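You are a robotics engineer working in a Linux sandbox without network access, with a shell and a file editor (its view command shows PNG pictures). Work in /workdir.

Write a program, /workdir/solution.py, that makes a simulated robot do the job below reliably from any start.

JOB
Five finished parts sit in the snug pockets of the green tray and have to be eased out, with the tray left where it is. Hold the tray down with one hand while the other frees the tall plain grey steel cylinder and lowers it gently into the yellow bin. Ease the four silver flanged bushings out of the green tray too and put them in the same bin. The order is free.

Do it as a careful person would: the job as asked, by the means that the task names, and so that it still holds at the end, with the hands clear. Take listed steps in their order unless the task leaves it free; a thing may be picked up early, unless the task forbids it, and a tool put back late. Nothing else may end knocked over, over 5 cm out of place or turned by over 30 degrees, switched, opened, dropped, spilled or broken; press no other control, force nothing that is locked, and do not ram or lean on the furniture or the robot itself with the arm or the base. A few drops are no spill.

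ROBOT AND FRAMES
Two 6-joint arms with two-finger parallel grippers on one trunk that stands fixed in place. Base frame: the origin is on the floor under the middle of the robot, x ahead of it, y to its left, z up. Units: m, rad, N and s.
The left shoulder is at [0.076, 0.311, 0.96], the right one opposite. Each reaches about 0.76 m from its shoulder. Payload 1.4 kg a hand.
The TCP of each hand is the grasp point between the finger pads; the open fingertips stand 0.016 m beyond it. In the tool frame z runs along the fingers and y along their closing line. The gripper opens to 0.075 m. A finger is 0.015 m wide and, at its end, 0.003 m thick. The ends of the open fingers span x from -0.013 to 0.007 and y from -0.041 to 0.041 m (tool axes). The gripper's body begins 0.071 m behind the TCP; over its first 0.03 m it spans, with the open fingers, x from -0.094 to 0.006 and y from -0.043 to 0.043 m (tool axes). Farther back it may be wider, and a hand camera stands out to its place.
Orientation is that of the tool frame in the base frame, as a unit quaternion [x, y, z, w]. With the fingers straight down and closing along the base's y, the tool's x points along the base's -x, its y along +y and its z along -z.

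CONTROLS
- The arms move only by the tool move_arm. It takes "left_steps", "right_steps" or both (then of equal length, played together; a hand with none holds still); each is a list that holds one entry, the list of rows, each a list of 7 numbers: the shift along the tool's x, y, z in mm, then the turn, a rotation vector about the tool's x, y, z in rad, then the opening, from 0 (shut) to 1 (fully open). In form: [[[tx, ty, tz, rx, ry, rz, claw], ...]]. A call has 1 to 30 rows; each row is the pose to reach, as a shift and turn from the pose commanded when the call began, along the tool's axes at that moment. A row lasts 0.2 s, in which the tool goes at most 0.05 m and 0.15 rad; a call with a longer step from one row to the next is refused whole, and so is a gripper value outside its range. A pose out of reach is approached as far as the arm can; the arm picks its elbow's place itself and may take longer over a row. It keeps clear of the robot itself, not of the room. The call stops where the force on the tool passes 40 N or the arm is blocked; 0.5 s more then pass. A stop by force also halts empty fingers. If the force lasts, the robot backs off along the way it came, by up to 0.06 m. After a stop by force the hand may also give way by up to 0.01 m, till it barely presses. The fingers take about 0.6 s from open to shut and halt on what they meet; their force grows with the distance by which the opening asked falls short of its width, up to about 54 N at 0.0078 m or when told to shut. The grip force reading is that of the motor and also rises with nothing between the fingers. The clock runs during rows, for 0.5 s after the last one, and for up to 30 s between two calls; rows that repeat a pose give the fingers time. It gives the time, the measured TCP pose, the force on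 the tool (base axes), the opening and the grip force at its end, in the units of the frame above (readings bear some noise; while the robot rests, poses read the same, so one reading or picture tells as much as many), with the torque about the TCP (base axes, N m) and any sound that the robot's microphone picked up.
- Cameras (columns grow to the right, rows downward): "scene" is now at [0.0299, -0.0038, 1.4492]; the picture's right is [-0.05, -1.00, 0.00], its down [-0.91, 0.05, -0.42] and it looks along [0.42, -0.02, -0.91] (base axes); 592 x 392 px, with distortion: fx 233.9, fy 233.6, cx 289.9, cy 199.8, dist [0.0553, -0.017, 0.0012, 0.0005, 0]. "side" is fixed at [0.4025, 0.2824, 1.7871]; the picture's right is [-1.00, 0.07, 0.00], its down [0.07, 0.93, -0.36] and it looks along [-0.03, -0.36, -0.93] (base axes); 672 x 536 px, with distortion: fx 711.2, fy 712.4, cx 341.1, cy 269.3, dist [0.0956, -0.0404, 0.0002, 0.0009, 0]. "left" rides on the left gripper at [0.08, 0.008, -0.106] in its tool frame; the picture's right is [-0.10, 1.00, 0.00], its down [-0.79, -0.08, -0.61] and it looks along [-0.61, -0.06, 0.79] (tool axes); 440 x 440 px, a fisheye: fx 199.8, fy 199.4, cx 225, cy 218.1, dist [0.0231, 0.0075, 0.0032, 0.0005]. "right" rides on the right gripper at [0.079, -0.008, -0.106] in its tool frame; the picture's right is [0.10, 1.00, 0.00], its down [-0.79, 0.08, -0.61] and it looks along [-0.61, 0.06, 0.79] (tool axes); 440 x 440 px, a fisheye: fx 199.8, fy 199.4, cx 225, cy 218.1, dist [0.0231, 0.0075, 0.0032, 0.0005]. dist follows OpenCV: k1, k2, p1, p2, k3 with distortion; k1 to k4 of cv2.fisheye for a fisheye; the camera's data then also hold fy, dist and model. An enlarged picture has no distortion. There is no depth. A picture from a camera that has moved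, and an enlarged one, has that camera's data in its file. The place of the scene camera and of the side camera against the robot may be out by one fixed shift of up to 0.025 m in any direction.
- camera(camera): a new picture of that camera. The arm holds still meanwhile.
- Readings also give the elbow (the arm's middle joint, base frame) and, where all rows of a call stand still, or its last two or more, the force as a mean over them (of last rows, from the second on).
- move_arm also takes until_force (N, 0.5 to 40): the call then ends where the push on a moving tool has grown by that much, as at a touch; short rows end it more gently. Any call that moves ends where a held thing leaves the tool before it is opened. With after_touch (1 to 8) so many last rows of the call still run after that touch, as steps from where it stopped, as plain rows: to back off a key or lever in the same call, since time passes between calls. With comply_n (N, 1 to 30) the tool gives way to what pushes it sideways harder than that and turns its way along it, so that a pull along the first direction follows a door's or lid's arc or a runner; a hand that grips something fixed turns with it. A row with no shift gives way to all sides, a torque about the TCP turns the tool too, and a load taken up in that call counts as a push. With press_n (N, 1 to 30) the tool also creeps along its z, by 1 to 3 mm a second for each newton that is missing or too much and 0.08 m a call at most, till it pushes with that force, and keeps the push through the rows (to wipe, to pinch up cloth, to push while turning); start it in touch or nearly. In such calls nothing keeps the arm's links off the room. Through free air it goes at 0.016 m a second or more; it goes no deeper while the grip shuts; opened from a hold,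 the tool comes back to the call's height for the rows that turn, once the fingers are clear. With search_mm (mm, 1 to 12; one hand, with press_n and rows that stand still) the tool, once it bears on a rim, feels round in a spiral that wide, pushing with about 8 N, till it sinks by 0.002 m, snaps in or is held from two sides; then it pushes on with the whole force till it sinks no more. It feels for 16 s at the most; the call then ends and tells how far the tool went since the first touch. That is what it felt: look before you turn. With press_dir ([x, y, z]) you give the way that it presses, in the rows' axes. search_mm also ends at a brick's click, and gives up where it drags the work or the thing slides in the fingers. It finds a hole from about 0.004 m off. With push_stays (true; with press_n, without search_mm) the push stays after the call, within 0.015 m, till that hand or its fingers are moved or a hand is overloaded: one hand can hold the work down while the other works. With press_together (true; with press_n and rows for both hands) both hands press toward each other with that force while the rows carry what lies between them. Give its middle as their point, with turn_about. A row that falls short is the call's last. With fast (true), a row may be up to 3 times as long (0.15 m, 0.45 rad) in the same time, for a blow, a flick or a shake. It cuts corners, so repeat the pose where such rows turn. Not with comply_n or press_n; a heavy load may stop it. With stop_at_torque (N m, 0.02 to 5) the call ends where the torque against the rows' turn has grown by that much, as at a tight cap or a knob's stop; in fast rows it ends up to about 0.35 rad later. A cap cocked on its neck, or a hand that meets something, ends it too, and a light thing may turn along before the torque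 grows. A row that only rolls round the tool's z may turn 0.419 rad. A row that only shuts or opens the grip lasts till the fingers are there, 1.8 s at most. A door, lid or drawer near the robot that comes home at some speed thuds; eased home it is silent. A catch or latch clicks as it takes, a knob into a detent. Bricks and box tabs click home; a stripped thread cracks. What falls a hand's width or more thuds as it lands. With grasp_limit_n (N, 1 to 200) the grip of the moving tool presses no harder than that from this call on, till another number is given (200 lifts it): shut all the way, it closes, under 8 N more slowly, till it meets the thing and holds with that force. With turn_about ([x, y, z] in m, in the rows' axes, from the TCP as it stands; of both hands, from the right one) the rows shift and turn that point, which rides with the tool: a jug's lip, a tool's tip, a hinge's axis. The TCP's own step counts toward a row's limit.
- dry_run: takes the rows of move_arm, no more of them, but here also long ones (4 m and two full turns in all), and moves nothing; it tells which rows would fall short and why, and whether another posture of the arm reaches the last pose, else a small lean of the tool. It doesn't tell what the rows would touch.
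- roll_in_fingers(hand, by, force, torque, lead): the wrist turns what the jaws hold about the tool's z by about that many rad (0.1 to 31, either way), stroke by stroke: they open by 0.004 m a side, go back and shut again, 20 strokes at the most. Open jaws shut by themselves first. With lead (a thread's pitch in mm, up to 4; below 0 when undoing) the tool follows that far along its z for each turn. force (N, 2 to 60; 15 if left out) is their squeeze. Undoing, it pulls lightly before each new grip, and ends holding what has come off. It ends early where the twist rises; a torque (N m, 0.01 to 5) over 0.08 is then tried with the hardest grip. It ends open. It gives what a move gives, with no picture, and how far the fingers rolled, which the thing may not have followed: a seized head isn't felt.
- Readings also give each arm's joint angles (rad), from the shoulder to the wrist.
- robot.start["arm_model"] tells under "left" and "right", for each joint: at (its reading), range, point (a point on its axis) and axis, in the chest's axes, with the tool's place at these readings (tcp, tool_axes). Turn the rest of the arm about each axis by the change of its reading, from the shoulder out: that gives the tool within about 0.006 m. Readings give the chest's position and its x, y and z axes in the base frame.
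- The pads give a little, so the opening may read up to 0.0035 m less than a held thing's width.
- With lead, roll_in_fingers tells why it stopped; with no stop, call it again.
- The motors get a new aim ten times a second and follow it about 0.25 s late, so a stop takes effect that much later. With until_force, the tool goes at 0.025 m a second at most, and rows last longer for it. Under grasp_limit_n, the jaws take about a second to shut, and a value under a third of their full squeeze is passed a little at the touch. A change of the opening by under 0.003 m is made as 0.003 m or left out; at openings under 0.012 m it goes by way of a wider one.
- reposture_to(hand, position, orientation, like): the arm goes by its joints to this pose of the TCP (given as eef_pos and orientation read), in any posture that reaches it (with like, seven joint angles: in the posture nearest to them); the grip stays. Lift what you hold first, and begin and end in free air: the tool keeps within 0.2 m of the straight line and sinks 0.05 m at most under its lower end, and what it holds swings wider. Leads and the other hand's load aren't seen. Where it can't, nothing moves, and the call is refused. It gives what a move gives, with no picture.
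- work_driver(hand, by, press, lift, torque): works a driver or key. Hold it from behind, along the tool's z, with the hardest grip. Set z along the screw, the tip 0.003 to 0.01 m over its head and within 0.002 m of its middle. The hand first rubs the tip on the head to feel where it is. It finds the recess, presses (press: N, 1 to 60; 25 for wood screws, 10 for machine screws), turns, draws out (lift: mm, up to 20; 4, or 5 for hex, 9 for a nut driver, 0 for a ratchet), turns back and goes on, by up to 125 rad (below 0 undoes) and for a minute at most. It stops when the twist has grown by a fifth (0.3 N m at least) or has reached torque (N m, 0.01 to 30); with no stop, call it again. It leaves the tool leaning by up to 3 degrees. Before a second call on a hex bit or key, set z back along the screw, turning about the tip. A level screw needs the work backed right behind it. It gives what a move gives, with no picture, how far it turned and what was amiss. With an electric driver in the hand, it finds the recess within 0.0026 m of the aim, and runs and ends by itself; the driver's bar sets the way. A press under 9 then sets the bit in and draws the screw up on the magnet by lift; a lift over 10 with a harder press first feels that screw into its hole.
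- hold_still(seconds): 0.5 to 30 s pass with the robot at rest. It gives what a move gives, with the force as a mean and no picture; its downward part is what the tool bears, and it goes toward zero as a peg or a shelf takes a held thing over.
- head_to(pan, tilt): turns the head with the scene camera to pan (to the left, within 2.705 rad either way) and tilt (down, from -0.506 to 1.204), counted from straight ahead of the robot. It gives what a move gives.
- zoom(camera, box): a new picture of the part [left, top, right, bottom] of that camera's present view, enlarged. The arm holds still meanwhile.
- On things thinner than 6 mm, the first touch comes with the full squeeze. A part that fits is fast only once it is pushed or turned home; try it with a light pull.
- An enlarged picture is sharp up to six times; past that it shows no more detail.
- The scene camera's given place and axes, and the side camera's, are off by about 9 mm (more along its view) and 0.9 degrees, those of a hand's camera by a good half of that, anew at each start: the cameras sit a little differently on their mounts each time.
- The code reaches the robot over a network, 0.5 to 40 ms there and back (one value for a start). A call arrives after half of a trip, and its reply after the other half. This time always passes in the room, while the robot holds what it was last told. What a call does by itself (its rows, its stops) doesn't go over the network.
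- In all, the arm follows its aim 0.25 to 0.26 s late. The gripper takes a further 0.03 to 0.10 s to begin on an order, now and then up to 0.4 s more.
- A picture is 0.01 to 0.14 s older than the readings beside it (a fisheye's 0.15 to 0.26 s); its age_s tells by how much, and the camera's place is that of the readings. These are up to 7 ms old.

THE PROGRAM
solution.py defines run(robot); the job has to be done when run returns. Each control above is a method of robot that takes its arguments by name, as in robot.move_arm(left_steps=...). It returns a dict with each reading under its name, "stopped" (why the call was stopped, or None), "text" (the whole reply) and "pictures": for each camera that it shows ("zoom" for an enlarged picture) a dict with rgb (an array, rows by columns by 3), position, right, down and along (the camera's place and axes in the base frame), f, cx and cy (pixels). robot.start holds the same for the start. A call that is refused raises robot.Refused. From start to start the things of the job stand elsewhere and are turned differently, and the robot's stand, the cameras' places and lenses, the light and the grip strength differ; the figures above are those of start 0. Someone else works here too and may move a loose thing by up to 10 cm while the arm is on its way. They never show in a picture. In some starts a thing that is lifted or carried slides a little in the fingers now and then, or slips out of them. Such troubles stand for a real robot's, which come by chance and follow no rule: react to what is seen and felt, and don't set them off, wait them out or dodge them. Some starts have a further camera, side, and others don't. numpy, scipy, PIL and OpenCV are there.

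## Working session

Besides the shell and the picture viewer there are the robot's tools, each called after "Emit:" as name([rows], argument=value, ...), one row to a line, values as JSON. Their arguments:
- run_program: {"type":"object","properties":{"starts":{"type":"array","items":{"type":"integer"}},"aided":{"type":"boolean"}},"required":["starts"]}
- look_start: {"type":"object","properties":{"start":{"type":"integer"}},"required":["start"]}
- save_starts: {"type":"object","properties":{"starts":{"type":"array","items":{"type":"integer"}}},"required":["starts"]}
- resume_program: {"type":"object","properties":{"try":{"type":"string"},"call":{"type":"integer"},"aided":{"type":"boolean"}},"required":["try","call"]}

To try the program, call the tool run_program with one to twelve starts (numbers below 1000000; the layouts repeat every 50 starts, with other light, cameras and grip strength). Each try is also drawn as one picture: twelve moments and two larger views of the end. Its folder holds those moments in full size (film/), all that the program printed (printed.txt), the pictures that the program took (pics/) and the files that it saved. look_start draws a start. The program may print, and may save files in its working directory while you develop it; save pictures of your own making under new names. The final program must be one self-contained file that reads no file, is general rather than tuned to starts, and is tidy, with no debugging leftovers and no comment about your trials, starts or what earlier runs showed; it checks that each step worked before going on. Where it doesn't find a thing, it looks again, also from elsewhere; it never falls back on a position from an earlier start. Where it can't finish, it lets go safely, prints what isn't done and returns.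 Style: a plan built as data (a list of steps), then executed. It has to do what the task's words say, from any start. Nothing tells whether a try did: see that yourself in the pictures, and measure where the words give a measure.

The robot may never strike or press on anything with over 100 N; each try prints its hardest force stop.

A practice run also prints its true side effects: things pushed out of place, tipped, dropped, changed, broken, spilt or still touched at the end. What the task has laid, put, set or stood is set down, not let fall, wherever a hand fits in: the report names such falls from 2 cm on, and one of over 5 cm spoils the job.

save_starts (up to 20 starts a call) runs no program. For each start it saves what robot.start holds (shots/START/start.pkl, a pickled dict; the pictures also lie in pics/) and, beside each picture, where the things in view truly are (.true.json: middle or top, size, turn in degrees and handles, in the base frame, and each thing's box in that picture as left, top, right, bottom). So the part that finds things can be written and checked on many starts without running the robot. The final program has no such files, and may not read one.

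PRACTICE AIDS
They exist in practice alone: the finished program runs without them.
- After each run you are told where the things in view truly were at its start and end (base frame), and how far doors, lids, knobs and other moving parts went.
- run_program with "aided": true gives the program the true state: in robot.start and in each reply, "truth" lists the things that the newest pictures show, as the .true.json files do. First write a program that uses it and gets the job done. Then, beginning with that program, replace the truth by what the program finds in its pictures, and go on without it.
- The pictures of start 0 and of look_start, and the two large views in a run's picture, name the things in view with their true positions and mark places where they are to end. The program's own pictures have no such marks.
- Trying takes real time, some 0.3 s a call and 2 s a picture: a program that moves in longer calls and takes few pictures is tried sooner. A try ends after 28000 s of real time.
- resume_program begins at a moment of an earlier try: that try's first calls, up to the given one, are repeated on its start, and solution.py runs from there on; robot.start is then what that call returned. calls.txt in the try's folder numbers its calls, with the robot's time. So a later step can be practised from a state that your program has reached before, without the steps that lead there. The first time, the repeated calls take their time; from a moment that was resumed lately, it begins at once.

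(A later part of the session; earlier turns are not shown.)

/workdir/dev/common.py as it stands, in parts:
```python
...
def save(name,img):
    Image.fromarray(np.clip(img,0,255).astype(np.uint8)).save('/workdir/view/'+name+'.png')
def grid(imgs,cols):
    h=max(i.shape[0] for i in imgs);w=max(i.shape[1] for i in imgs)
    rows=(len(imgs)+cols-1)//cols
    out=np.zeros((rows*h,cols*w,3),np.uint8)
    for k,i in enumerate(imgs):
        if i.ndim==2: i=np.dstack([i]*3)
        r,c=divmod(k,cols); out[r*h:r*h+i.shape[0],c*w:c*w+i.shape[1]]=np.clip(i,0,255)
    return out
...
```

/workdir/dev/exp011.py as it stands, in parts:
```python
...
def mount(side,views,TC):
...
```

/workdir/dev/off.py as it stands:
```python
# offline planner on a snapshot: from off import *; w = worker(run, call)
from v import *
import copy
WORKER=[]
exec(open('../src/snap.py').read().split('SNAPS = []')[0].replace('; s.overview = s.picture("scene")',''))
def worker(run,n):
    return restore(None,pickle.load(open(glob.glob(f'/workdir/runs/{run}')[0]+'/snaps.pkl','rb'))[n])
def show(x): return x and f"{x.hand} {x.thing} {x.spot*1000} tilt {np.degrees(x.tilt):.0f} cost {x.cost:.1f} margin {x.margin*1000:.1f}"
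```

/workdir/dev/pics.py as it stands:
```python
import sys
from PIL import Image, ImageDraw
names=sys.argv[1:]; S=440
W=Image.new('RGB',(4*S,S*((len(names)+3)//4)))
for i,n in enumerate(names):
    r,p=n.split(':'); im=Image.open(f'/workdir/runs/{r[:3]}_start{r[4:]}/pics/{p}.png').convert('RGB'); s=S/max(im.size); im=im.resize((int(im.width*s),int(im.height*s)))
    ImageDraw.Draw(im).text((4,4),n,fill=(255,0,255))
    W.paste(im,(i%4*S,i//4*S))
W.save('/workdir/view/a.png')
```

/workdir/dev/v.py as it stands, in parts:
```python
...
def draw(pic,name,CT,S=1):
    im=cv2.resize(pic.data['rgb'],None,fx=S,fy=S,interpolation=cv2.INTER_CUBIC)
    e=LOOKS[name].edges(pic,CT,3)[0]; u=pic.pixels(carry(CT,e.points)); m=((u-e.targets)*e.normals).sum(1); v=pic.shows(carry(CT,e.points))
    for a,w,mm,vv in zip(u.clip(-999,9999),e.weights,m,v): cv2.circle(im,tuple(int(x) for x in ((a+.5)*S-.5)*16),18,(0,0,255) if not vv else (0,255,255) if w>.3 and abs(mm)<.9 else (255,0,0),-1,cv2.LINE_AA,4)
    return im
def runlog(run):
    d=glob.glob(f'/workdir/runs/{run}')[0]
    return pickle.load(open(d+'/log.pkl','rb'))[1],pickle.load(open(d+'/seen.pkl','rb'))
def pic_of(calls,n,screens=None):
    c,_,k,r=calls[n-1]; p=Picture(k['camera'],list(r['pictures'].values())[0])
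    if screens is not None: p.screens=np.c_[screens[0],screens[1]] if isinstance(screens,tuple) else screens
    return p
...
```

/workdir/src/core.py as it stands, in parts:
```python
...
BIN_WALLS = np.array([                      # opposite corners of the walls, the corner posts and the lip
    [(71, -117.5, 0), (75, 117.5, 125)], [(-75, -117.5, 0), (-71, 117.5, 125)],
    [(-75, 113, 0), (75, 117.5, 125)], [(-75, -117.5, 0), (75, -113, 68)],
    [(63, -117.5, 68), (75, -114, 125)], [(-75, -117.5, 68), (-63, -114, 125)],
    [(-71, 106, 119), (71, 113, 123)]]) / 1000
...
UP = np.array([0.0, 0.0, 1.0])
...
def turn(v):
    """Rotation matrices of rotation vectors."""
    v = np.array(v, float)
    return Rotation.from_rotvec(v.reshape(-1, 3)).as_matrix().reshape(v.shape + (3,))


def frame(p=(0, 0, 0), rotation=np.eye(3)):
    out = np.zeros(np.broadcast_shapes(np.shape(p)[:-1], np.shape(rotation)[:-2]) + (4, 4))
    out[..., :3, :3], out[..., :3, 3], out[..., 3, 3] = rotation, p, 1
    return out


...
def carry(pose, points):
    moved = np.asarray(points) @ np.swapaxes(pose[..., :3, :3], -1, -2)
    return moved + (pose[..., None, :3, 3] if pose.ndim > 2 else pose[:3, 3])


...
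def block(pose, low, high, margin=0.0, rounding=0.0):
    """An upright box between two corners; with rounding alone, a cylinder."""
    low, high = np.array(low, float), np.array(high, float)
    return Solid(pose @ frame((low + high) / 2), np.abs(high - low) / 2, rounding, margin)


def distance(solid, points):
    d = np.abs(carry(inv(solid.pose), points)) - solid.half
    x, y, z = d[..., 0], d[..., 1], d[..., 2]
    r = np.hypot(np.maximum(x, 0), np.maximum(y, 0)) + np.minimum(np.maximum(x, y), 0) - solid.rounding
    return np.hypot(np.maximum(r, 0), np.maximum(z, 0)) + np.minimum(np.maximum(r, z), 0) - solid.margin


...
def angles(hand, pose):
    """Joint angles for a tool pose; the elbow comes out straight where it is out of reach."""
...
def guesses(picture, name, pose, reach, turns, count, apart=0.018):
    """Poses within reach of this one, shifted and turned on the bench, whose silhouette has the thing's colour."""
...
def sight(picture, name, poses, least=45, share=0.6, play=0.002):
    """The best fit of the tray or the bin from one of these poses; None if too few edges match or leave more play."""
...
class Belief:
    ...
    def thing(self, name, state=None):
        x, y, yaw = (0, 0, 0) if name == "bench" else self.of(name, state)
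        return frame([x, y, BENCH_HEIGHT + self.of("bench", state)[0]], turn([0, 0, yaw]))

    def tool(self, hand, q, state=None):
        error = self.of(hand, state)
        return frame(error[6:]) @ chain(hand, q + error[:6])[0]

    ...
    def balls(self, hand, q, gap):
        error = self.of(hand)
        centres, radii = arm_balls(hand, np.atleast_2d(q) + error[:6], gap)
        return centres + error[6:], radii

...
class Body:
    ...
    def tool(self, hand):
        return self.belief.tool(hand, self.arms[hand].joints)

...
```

Emit:
run_program(starts=[378,414], aided=true)

```text
start 378: the program ran to its end; ended at 1069 s after 471 calls; force stops 0; side effects: none; picture: runs/050_start378/film.png
truly, at the start (base frame, m): pocket tray middle [0.436, 0.08, 0.723], turned -90.0 degrees; steel blank middle [0.411, 0.004, 0.749], turned -90.0 degrees; parts bin middle [0.403, -0.246, 0.777], turned -41.0 degrees; flanged bushing middle [0.411, 0.105, 0.732], turned -90.0 degrees; flanged bushing middle [0.461, 0.105, 0.732], turned -90.0 degrees; flanged bushing middle [0.461, 0.055, 0.732], turned -90.0 degrees; flanged bushing middle [0.461, 0.156, 0.732], turned -90.0 degrees; reject tray middle [0.573, 0.42, 0.735], turned -90.0 degrees
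truly, at the end (base frame, m): pocket tray middle [0.434, 0.082, 0.723], turned -90.0 degrees; steel blank middle [0.34, -0.294, 0.749], turned -15.0 degrees; parts bin middle [0.407, -0.241, 0.777], turned -41.0 degrees; flanged bushing middle [0.385, -0.24, 0.732], turned 132.0 degrees; flanged bushing middle [0.447, -0.229, 0.732], turned -98.0 degrees; flanged bushing middle [0.402, -0.191, 0.732], turned -165.0 degrees; flanged bushing middle [0.396, -0.317, 0.732], turned -116.0 degrees
truly, parts that move: bench scale tare button slides from 0 (shut) to 2 (open) mm: -0 at the start, -0 to -0 on the way, -0 at the end; gauge lifting lever turns from 0 (shut) to 60 (open) degrees: 0 at the start, 0 to 0 on the way, 0 at the end; gauge power button slides from 0 (shut) to 3 (open) mm: -0 at the start, -0 to -0 on the way, -0 at the end; gauge plunger slides from 0 (shut) to 21 (open) mm: -0 at the start, -0 to -0 on the way, -0 at the end
put part 1 of 5 into the bin: the right hand does not see the bin
put part 2 of 5 into the bin: the flanged bushing slipped out of the right hand
put part 2 of 5 into the bin: the flanged bushing slipped out of the right hand
put part 3 of 5 into the bin: the right hand does not see the bin
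put part 3 of 5 into the bin: the right hand does not see the bin
put part 3 of 5 into the bin: the right hand does not see the bin
put part 3 of 5 into the bin: the right hand does not see the bin
put part 3 of 5 into the bin: the right hand does not see the bin
put part 3 of 5 into the bin: the right hand does not see the bin
put part 3 of 5 into the bin: the right hand does not see the bin
put part 5 of 5 into the bin: the bin has been moved
put part 5 of 5 into the bin: the right hand does not see the bin
put part 5 of 5 into the bin: the right hand does not see the bin
put part 5 of 5 into the bin: the right hand has met something on its way down
put part 5 of 5 into the bin: the right hand has met something on its way down
All five parts are in the bin.

start 414: the program ran to its end; ended at 462 s after 220 calls; force stops 0; side effects: none; picture: runs/050_start414/film.png
truly, at the start (base frame, m): pocket tray middle [0.52, 0.122, 0.723], turned -90.0 degrees; steel blank middle [0.495, 0.046, 0.749], turned -90.0 degrees; parts bin middle [0.494, -0.321, 0.777], turned 173.0 degrees; flanged bushing middle [0.495, 0.147, 0.732], turned -90.0 degrees; flanged bushing middle [0.545, 0.147, 0.732], turned -90.0 degrees; flanged bushing middle [0.545, 0.097, 0.732], turned -90.0 degrees; flanged bushing middle [0.545, 0.198, 0.732], turned -90.0 degrees
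truly, at the end (base frame, m): pocket tray middle [0.518, 0.121, 0.723], turned -91.0 degrees; steel blank middle [0.483, -0.397, 0.749], turned 85.0 degrees; parts bin middle [0.494, -0.321, 0.777], turned 173.0 degrees; flanged bushing middle [0.483, -0.267, 0.732], turned -66.0 degrees; flanged bushing middle [0.517, -0.302, 0.732], turned 147.0 degrees; flanged bushing middle [0.536, -0.357, 0.732], turned 126.0 degrees; flanged bushing middle [0.53, -0.239, 0.732], turned -82.0 degrees
truly, parts that move: bench scale tare button slides from 0 (shut) to 2 (open) mm: -0 at the start, -0 to -0 on the way, -0 at the end; gauge lifting lever turns from 0 (shut) to 60 (open) degrees: 0 at the start, 0 to 0 on the way, 0 at the end; gauge power button slides from 0 (shut) to 3 (open) mm: -0 at the start, -0 to -0 on the way, -0 at the end; gauge plunger slides from 0 (shut) to 21 (open) mm: -0 at the start, -0 to -0 on the way, -0 at the end
All five parts are in the bin.
```

```bash
cd /workdir/dev; grep "right bin\|SETBACK\|PUT" ../runs/050_start378/dbg.txt | grep -v ROUTE | cut -c1-140; python v.py 050_start378 "cam=='right' and name=='bin' and (not ok and call>230 or call<70)"
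```

```text
 25    learn right bin True 75 0.63 news [-0.4 20.5 -3.3] left [-1.5  1.3  0.9] thing [14.7  6.6  1.3]
 57    NOT SEEN right bin
 57 SETBACK the right hand does not see the bin
 63    learn right bin True 87 0.81 news [ 1.2 -1.5  0.9] left [0.1 0.4 0. ] thing [ 0.3 -0.  -0.1]
 66    learn right bin True 77 0.82 news [-0.3  0.4  0.5] left [-0.3  0.1  0. ] thing [-0.   0.  -0.1]
 69    learn right bin True 80 0.86 news [-1.6  1.7  1.5] left [-0.2  0.1  0.2] thing [-0.3 -0.  -0.2]
 79 PUT steel cylinder right bin [ 0. 76.  4.] tilt 0 lean 0 cost 2.4 margin 10.0 believed [ 3.5 80.1 34. ]
107 SETBACK the flanged bushing slipped out of the right hand
158 SETBACK the flanged bushing slipped out of the right hand
210    learn right bin True 92 0.65 news [-0.2 -1.5  1.3] left [ 0.2 -0.   0.1] thing [ 0.1  0.  -0.1]
213    learn right bin True 83 0.66 news [-0.3  0.1 -0.4] left [-0.1  0.1  0. ] thing [0.1 0.  0. ]
215    learn right bin True 71 0.72 news [0.5 1.4 0. ] left [0.3 0.8 0.1] thing [ 0. -0. -0.]
224 PUT flanged bushing right bin [ 41. -36.   4.] tilt 20 lean 10 cost 1.6 margin 5.4 believed [ 40.5 -36.5  17. ]
243    NOT SEEN right bin
243 SETBACK the right hand does not see the bin
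248    NOT SEEN right bin
248 SETBACK the right hand does not see the bin
253    NOT SEEN right bin
253 SETBACK the right hand does not see the bin
275    learn right bin True 133 0.73 news [ 2.2 -6.2  0.2] left [ 1.8 -0.9 -0.3] thing [-3.7 -2.2 -0.2]
282    NOT SEEN right bin
282 SETBACK the right hand does not see the bin
286    NOT SEEN right bin
286 SETBACK the right hand does not see the bin
290    NOT SEEN right bin
290 SETBACK the right hand does not see the bin
307    learn right bin True 68 0.65 news [ 0.1 11.1 -1.8] left [-0.4  1.   0.4] thing [6.6 2.  0.7]
314    NOT SEEN right bin
314 SETBACK the right hand does not see the bin
319    learn right bin True 91 0.61 news [ 0.8 -8.5  2.9] left [ 0.  -1.   0.1] thing [ 0.  -0.  -0.1]
322    learn right bin True 86 0.62 news [ 0.1 -2.2 -0.1] left [-0.  -0.8  0.1] thing [-0.4 -0.1  0.2]
325    learn right bin True 73 0.68 news [-0.7 -0.   0.2] left [-0.2 -0.   0. ] thing [-0.3 -0.   0.2]
334 PUT flanged bushing right bin [20.5 12.   4. ] tilt 48 lean 28 cost 5.2 margin 1.3 believed [21.6 12.4 17. ]
349    NOT SEEN right bin
360    NOT SEEN right bin
365    learn right bin True 72 0.70 news [1.8 9.1 1.6] left [0.7 1.3 0.6] thing [ 1.  -0.3  0.2]
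368    NOT SEEN right bin
370    NOT SEEN right bin
376 PUT flanged bushing right bin [-20.5 -20.    4. ] tilt 30 lean 22 cost 3.1 margin 14.0 believed [-22.2 -28.3  17. ]
378    NOT SEEN right bin
382    NOT SEEN right bin
393    NOT SEEN right bin
396 SETBACK the bin has been moved
401    NOT SEEN right bin
401 SETBACK the right hand does not see the bin
406    NOT SEEN right bin
406 SETBACK the right hand does not see the bin
428    learn right bin True 159 0.85 news [1.1 8.9 0.5] left [-1.1  0.6  0. ] thing [-6.1 -2.1 -0.1]
435    learn right bin True 113 0.94 news [ 0.2 -3.8  0.5] left [ 0.3 -0.6 -0.2] thing [ 0.7  0.4 -0.1]
438    learn right bin True 97 0.98 news [ 0.8 -1.2  1.1] left [ 0.2 -0.1  0.1] thing [-0.3 -0.  -0.4]
440 SETBACK the right hand has met something on its way down
445    learn right bin True 119 0.94 news [-0.5  1.6 -0.9] left [-0.2  0.1 -0. ] thing [ 0.1 -0.  -0.1]
448    learn right bin True 104 0.91 news [ 1.  -0.8  0.3] left [ 0.2 -0.   0. ] thing [-0.1  0.   0. ]
450 SETBACK the right hand has met something on its way down
455    learn right bin True 117 0.93 news [-1.3  0.3 -0.6] left [ 0.1 -0.1 -0. ] thing [-0.1  0.1  0. ]
458    learn right bin True 106 0.99 news [-0.4  0.1  1. ] left [-0.2  0.1  0.1] thing [-0.1 -0.1 -0.2]
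461    learn right bin True 90 0.93 news [ 0.2  0.3 -0.8] left [ 0.1 -0.  -0.1] thing [0.1 0.1 0.1]
470 PUT flanged bushing right bin [ 20.5 -84.    4. ] tilt 40 lean 22 cost 3.1 margin 4.7 believed [ 39.  -68.6  17. ]
```

View /workdir/view/a.png

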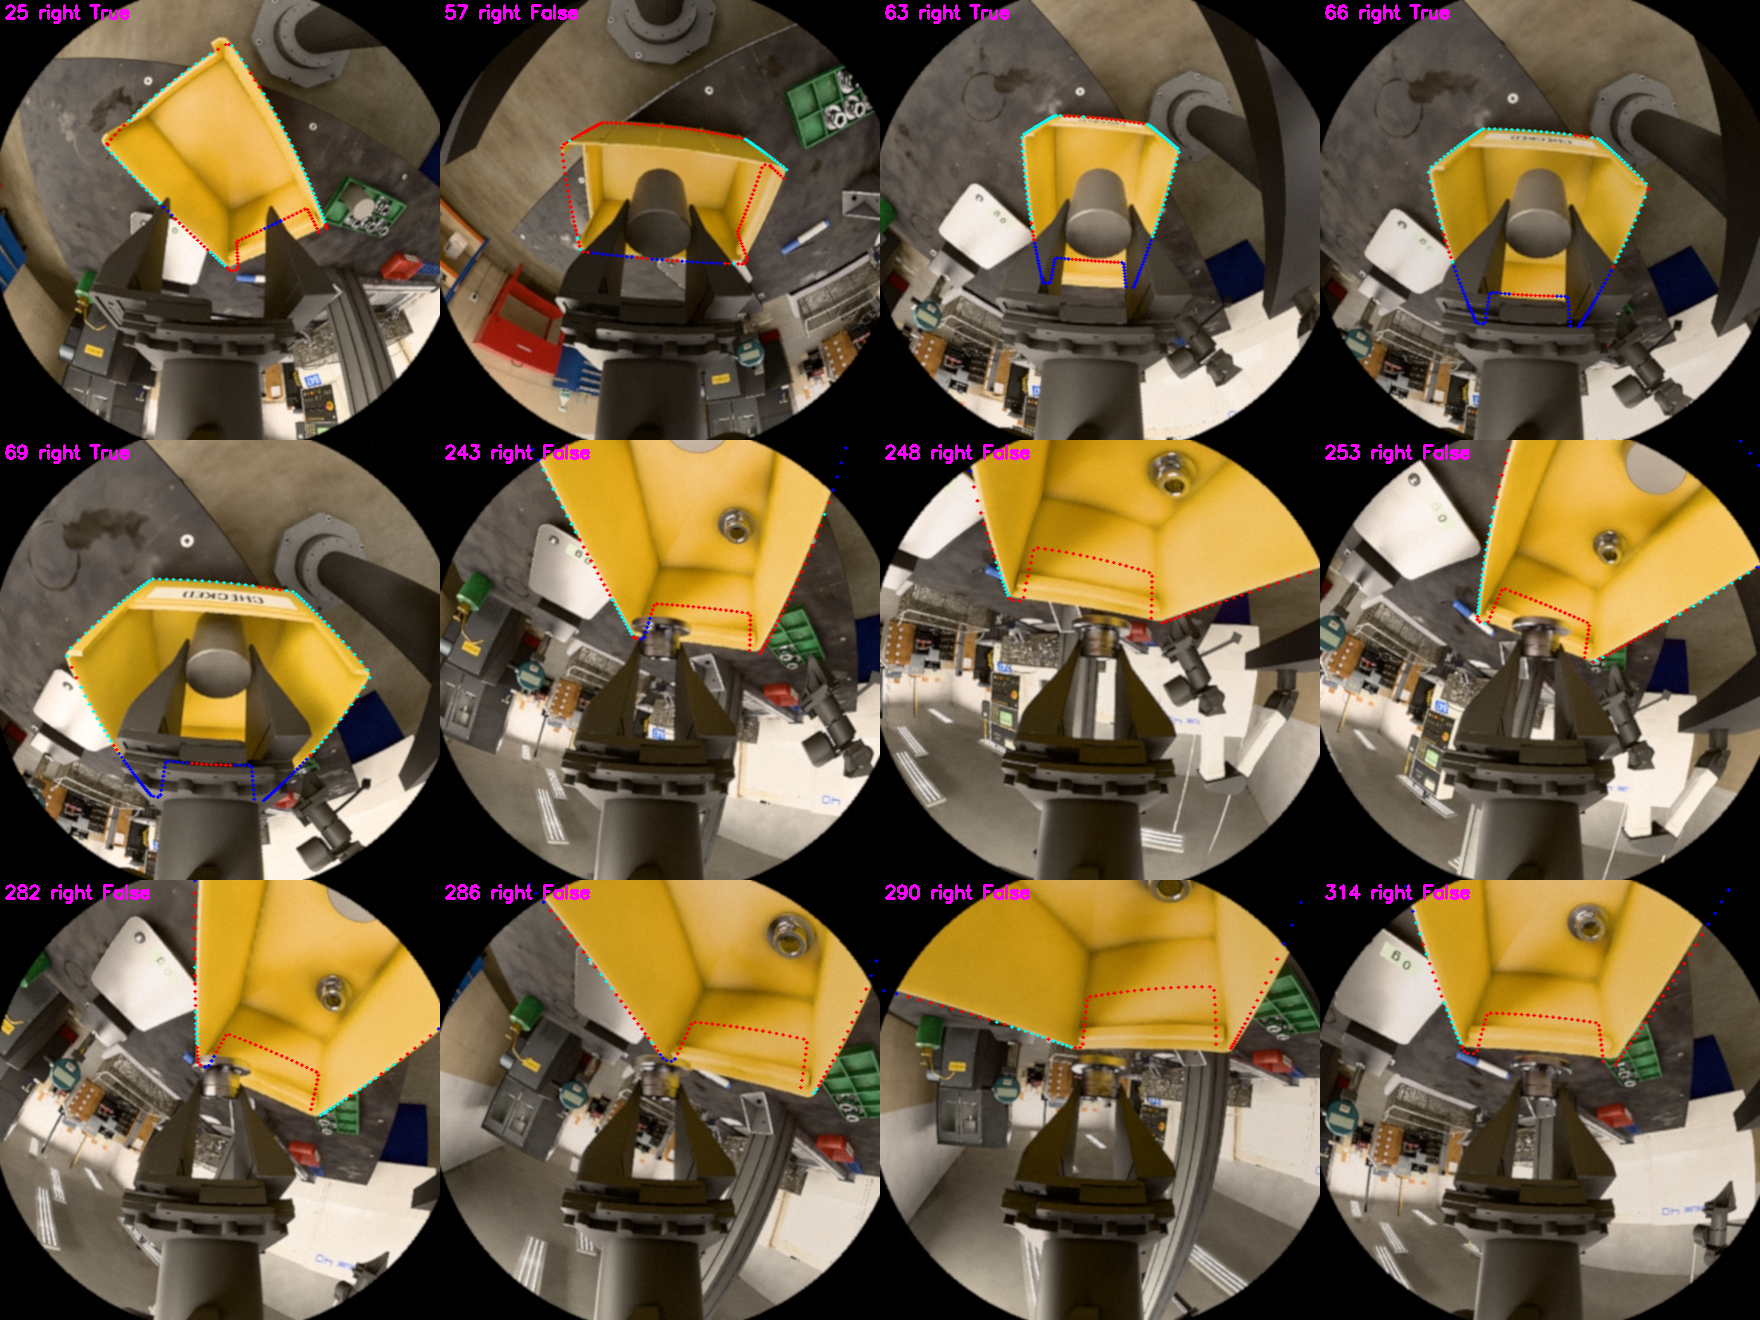

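```bash
cd /workdir/dev; grep " bin " ../runs/050_start378/dbg.txt | head -8 | cut -c1-140; cat > t45.py <<'E'
from v import *
calls,seen=runlog('050_start378'); ims=[]
F=frame(rotation=turn(UP*np.pi))
for e in [e for e in seen if e['name']=='bin'][:3]:
    p=pic_of(calls,e['call'],e['screens'])
    for x in (e['after'],e['after']@F):
        f=sight(p,'bin',[x]+guesses(p,'bin',x,0.03,np.radians([-5,0,5]),1),0,0,1e3)
        print(e['call'],p.camera,f.matched,f.share, (e['world']@f.pose)[:3,3]*1000, np.degrees(np.arccos((e['world']@f.pose)[2,2])))
        ims.append(draw(p,'bin',f.pose))
ims=ims[::2]+ims[1::2]
save('a',grid(ims,3))
E
python t45.py; cp ../view/a.png ../view/b.png; python pics.py 049_414:{127_zoom,129_zoom,130_right}
```

```text
 12    learn scene bin True 116 0.74 news [-13.1  -5.3  13.9] left [-12.8   2.4   8.9] thing [-5.2 -5.3 -0.4]
 17    learn left bin True 100 0.74 news [-5.3 -0.4 -1.7] left [-1.6  0.3  1.4] thing [-1.8  6.2 -1.1]
 25    learn right bin True 75 0.63 news [-0.4 20.5 -3.3] left [-1.5  1.3  0.9] thing [14.7  6.6  1.3]
 27    learn scene bin True 117 0.75 news [-15.1   1.9  11.4] left [-14.8   2.8  10.7] thing [-0.2 -0.1 -0. ]
 28    learn scene bin True 118 0.76 news [-14.3   2.6  10.5] left [-14.1   3.1  10. ] thing [-0.1 -0.1 -0. ]
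 28 ROUTE steel cylinder tray | left tray [75.8 25.2  4. ] tilt 25 side 0 cost 2.3 | right tray [-75.8  25.2   4. ] tilt 0 side 0 cost 0.7 |
 31    learn scene bin True 116 0.74 news [-12.8   3.2   8.7] left [-12.4   3.3   8.4] thing [-0. -0. -0.]
 42    learn scene bin True 64 0.82 news [-5.5  5.7  4.7] left [-5.3  5.6  4.5] thing [-0.  0. -0.]
17 left 101 0.7481481481481481 [ 392.6 -248.3  715.1] 0.7033653835421901
17 left 141 0.9657534246575342 [ 392.  -248.2  715.5] 0.4098226683261508
25 right 72 0.6 [ 410.  -244.4  715.7] 0.8528254325228576
25 right 110 0.9401709401709402 [ 403.8 -250.2  716.2] 0.9173521835268584
27 scene 116 0.7435897435897436 [ 411.8 -244.5  715. ] 1.2640244907201337
27 scene 118 0.7662337662337663 [ 411.6 -244.8  715.3] 1.4408092781356872
```

View /workdir/view/b.png

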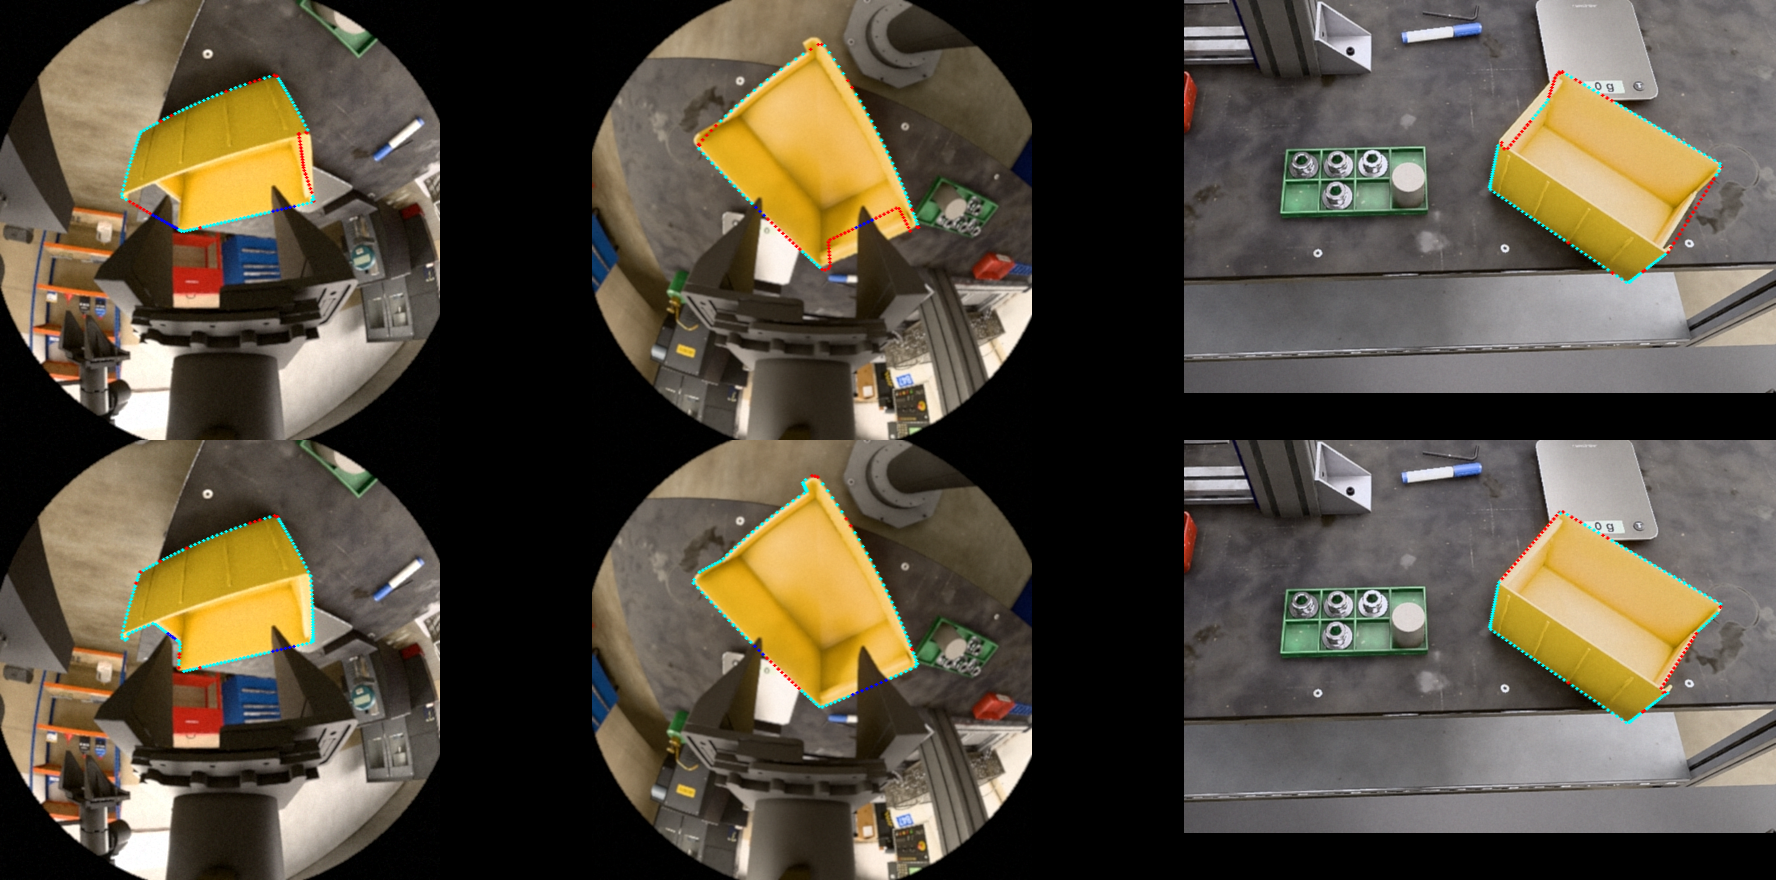

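View /workdir/view/a.png

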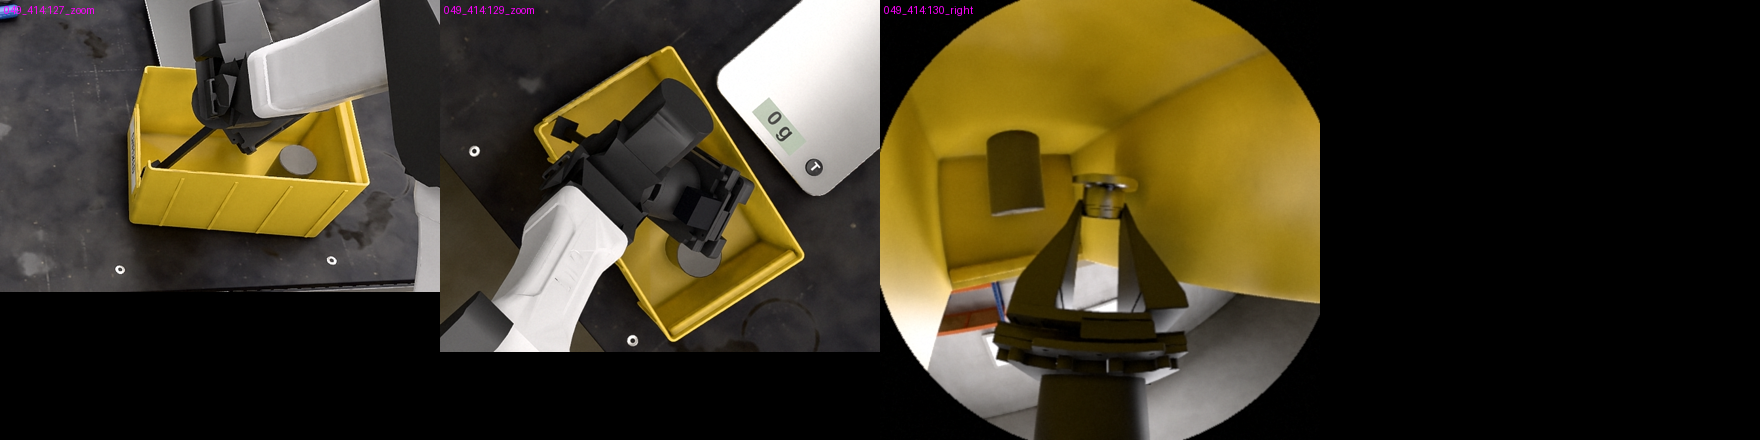

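```bash
cd /workdir/dev; grep "PUT" ../runs/050_start414/dbg.txt | cut -c1-140; awk '$1>=88 && $1<=116' ../runs/050_start414/dbg.txt | grep -v scene | cut -c1-150; cat > t46.py <<'E'
from off import *
import json
for n in (94,97,100,103):
    w=worker('050_start414',n)
    q=angles('right',frame([0.5357,-0.3481,0.7867],Rotation.from_quat([0.52,0.725,-0.174,0.417]).as_matrix()))
    c,r=w.belief.balls('right',q,.027); c=c[0]
    part=w.arms['right'].part; m=carry(w.belief.tool('right',q),part.middle)
    B=w.belief.thing('bin'); T0=frame([.494,-.321,.715],turn(UP*np.radians(173))); T1=frame([.497,-.320,.715],turn(UP*np.radians(172)))
    print(n,'part believed',carry(inv(B),m)*1000,'true',carry(inv(T0),[.538,-.35,.778])*1000)
    for X in (inv(B),inv(T1)@T0@inv(B)):
        cb=carry(X,c); d=np.array([distance(block(frame(),a,b),cb)-r for a,b in BIN_WALLS])
        for i in np.argsort(d.min(0))[:2]: print('   ball',i,cb[i]*1000,r[i]*1000,'wall',d[:,i].argmin(),'%.1f'%(d[:,i].min()*1000))
    print((inv(B)@w.belief.tool('right',q))[:3,:3].round(2).tolist(), w.arms['right'].mount[:3,3]*1000)
E
python t46.py; python - <<'E'
from PIL import Image
W=Image.new('RGB',(1500,760))
a=Image.open('/workdir/runs/049_start414/pics/127_zoom.png'); b=Image.open('/workdir/runs/049_start414/pics/129_zoom.png'); print(a.size,b.size)
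W.paste(a.crop((140,110,330,300)).resize((750,750),Image.BICUBIC),(0,0)); W.paste(b.crop((110,120,300,310)).resize((750,750),Image.BICUBIC).point(lambda v:255*(v/255)**.6),(750,0)); W.save('/workdir/view/a.png')
E
```

```text
 74 PUT steel cylinder right bin [ 0. 76.  4.] tilt 48 lean 0 cost 4.9 margin 5.4 believed [ 1.2 75.2 34. ]
108 PUT flanged bushing right bin [-41.  28.   4.] tilt 55 lean 10 cost 3.5 margin 0.3 believed [-45.1  29.2  17. ]
152 PUT flanged bushing right bin [ 20.5 -52.    4. ] tilt 40 lean 14 cost 3.0 margin 6.3 believed [ 20.6 -52.3  17. ]
183 PUT flanged bushing right bin [-20.5 -20.    4. ] tilt 48 lean 13 cost 2.4 margin 8.1 believed [-20.1 -20.   17. ]
215 PUT flanged bushing right bin [-20.5 -84.    4. ] tilt 55 lean 0 cost 2.8 margin 4.6 believed [-23.5 -85.   17. ]
 90  travel right t 192.2 err [-1.3  2.3 -2.1] gap 0.0269
 91    TRUTH ('fla', (0.529, -0.351, 0.881), None, 11)
 92    learn right bin True 63 0.91 news [-0.5 -3.3  2.3] left [ 0.3 -0.4  0.1] thing [ 0.1  0.  -0.2]
 93   slide right z 178.4 err [-1.2  1.1 -1.1] defl [ -0.  -3.  -8. -11. -17.   1.] F [-0.1, -0.2, -0.4] gap 0.0269
 94   slide right z 113.4 err [-2.6  0.9 -3.2] defl [ -1.  -8.  -7. -14. -13.   3.] F [-4.8, -2.1, -1.8] gap 0.0269
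 95    TRUTH ('fla', (0.526, -0.355, 0.812), None, 10)
 95    learn right bin True 41 0.80 news [-2.9 -6.6 -0.2] left [-3.6 -6.9 -0. ] thing [-0.1 -0.1  0.1]
 96   slide right z 113.4 err [-0.8  0.2 -1.2] defl [ -0.  -8.  -1. -16. -10.   2.] F [1.6, 0.8, -0.7] gap 0.0269
 97   slide right z 61.4 err [-2.   1.7  0.1] defl [ -5.  -3.  -3. -23.  -7.   3.] F [4.3, 1.0, -1.9] gap 0.0269
 98    TRUTH ('fla', (0.528, -0.355, 0.764), None, 10)
 98    NOT SEEN right bin
 99   slide right z 61.4 err [-2.3  0.1 -0.5] defl [ -1.  -4.  -3. -24.  -9.   1.] F [-1.5, -1.1, -1.6] gap 0.0269
100   slide right z 47.4 err [-3.9  0.1 -2.2] defl [ -1.  -6.  -5. -26.  -8.   0.] F [-1.6, -0.4, -0.7] gap 0.0269
101   slide right z 37.4 err [-2.7 -0.1 -1.8] defl [ -0.  -8.   0. -27.  -9.   5.] F [-0.7, -0.7, -1.4] gap 0.0269
102   slide right z 33.4 err [-2.4  0.1 -0.2] defl [ -1.  -3.  -2. -25.  -7.   2.] F [2.4, 0.9, -2.2] gap 0.0269
103   slide right z 29.4 err [-0.4 -0.9  3.4] defl [  1.   5.  -6. -15.  -8.   7.] F [-1.5, -1.3, 1.6] gap 0.0269
104   slide right z 25.4 err [ 4.  -1.9  7.5] defl [  1.   5.   8. -19.   4.   5.] F [1.5, 0.5, 0.7] gap 0.0269
104   TOUCH -0.5
108   slide right z 178.4 err [-0.5  0.7 -2.7] defl [-1. -5. -1.  0. -1.  0.] F [-2.0, -0.4, -1.5] gap 0.0368
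108 PUT flanged bushing right bin [-41.  28.   4.] tilt 55 lean 10 cost 3.5 margin 0.3 believed [-45.1  29.2  17. ]
109    TRUTH ('fla', (0.536, -0.357, 0.732), None, 0)
109 ROUTE flanged bushing tray | left tray [75.8 25.2  4. ] tilt 52 side -45 cost 5.0 | right tray [25.2 25.2  4. ] tilt 40 side 0 cost 2.3 | right bi
110  travel right t 235.8 err [ 0.6 -1.3 -0.1] gap 0.0368
113   slide left z 80.2 err [-0.7  0.5 -2.6] defl [-1. -5. -2.  3.  1. -1.] F [-0.7, 0.0, 0.2] gap 0.0
114  travel left t 245.9 err [-0.6 -0.5 -2. ] gap 0.0
116    learn left tray True 142 0.88 news [-1.6  1.6  0.9] left [ 0.1 -0.2  0.1] thing [-0.4  0.  -0.2]
94 part believed [-46.1  23.8  66. ] true [-47.2  23.4  63. ]
   ball 39 [ 39.1 -95.1  78.7] 15.0 wall 3 5.8
   ball 0 [-58.6  18.1  71.1] 3.0 wall 1 9.4
   ball 39 [ 43.6 -93.   78.7] 15.0 wall 3 7.7
   ball 0 [-56.1  18.4  71.1] 3.0 wall 1 11.9
[[0.16, -0.84, -0.52], [-0.58, -0.51, 0.63], [-0.79, 0.2, -0.57]] [ 80.4  -5.7 -99.1]
97 part believed [-45.4  24.2  65.8] true [-47.2  23.4  63. ]
   ball 39 [ 39.2 -95.2  77.8] 15.0 wall 3 5.4
   ball 0 [-58.   18.5  71. ] 3.0 wall 1 10.0
   ball 39 [ 43.7 -93.1  77.8] 15.0 wall 3 7.2
   ball 0 [-55.5  18.9  71. ] 3.0 wall 1 12.5
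[[0.16, -0.84, -0.52], [-0.58, -0.51, 0.64], [-0.8, 0.21, -0.57]] [ 80.4  -5.7 -99.1]
100 part believed [-45.4  24.2  65.8] true [-47.2  23.4  63. ]
   ball 39 [ 39.2 -95.2  77.8] 15.0 wall 3 5.4
   ball 0 [-58.   18.5  71. ] 3.0 wall 1 10.0
   ball 39 [ 43.7 -93.1  77.8] 15.0 wall 3 7.2
   ball 0 [-55.5  18.9  71. ] 3.0 wall 1 12.5
[[0.16, -0.84, -0.52], [-0.58, -0.51, 0.64], [-0.8, 0.21, -0.57]] [ 80.4  -5.7 -99.1]
103 part believed [-45.4  24.2  65.8] true [-47.2  23.4  63. ]
   ball 39 [ 39.2 -95.2  77.8] 15.0 wall 3 5.4
   ball 0 [-58.   18.5  71. ] 3.0 wall 1 10.0
   ball 39 [ 43.7 -93.1  77.8] 15.0 wall 3 7.2
   ball 0 [-55.5  18.9  71. ] 3.0 wall 1 12.5
[[0.16, -0.84, -0.52], [-0.58, -0.51, 0.64], [-0.8, 0.21, -0.57]] [ 80.4  -5.7 -99.1]
(592, 393) (672, 538)
```

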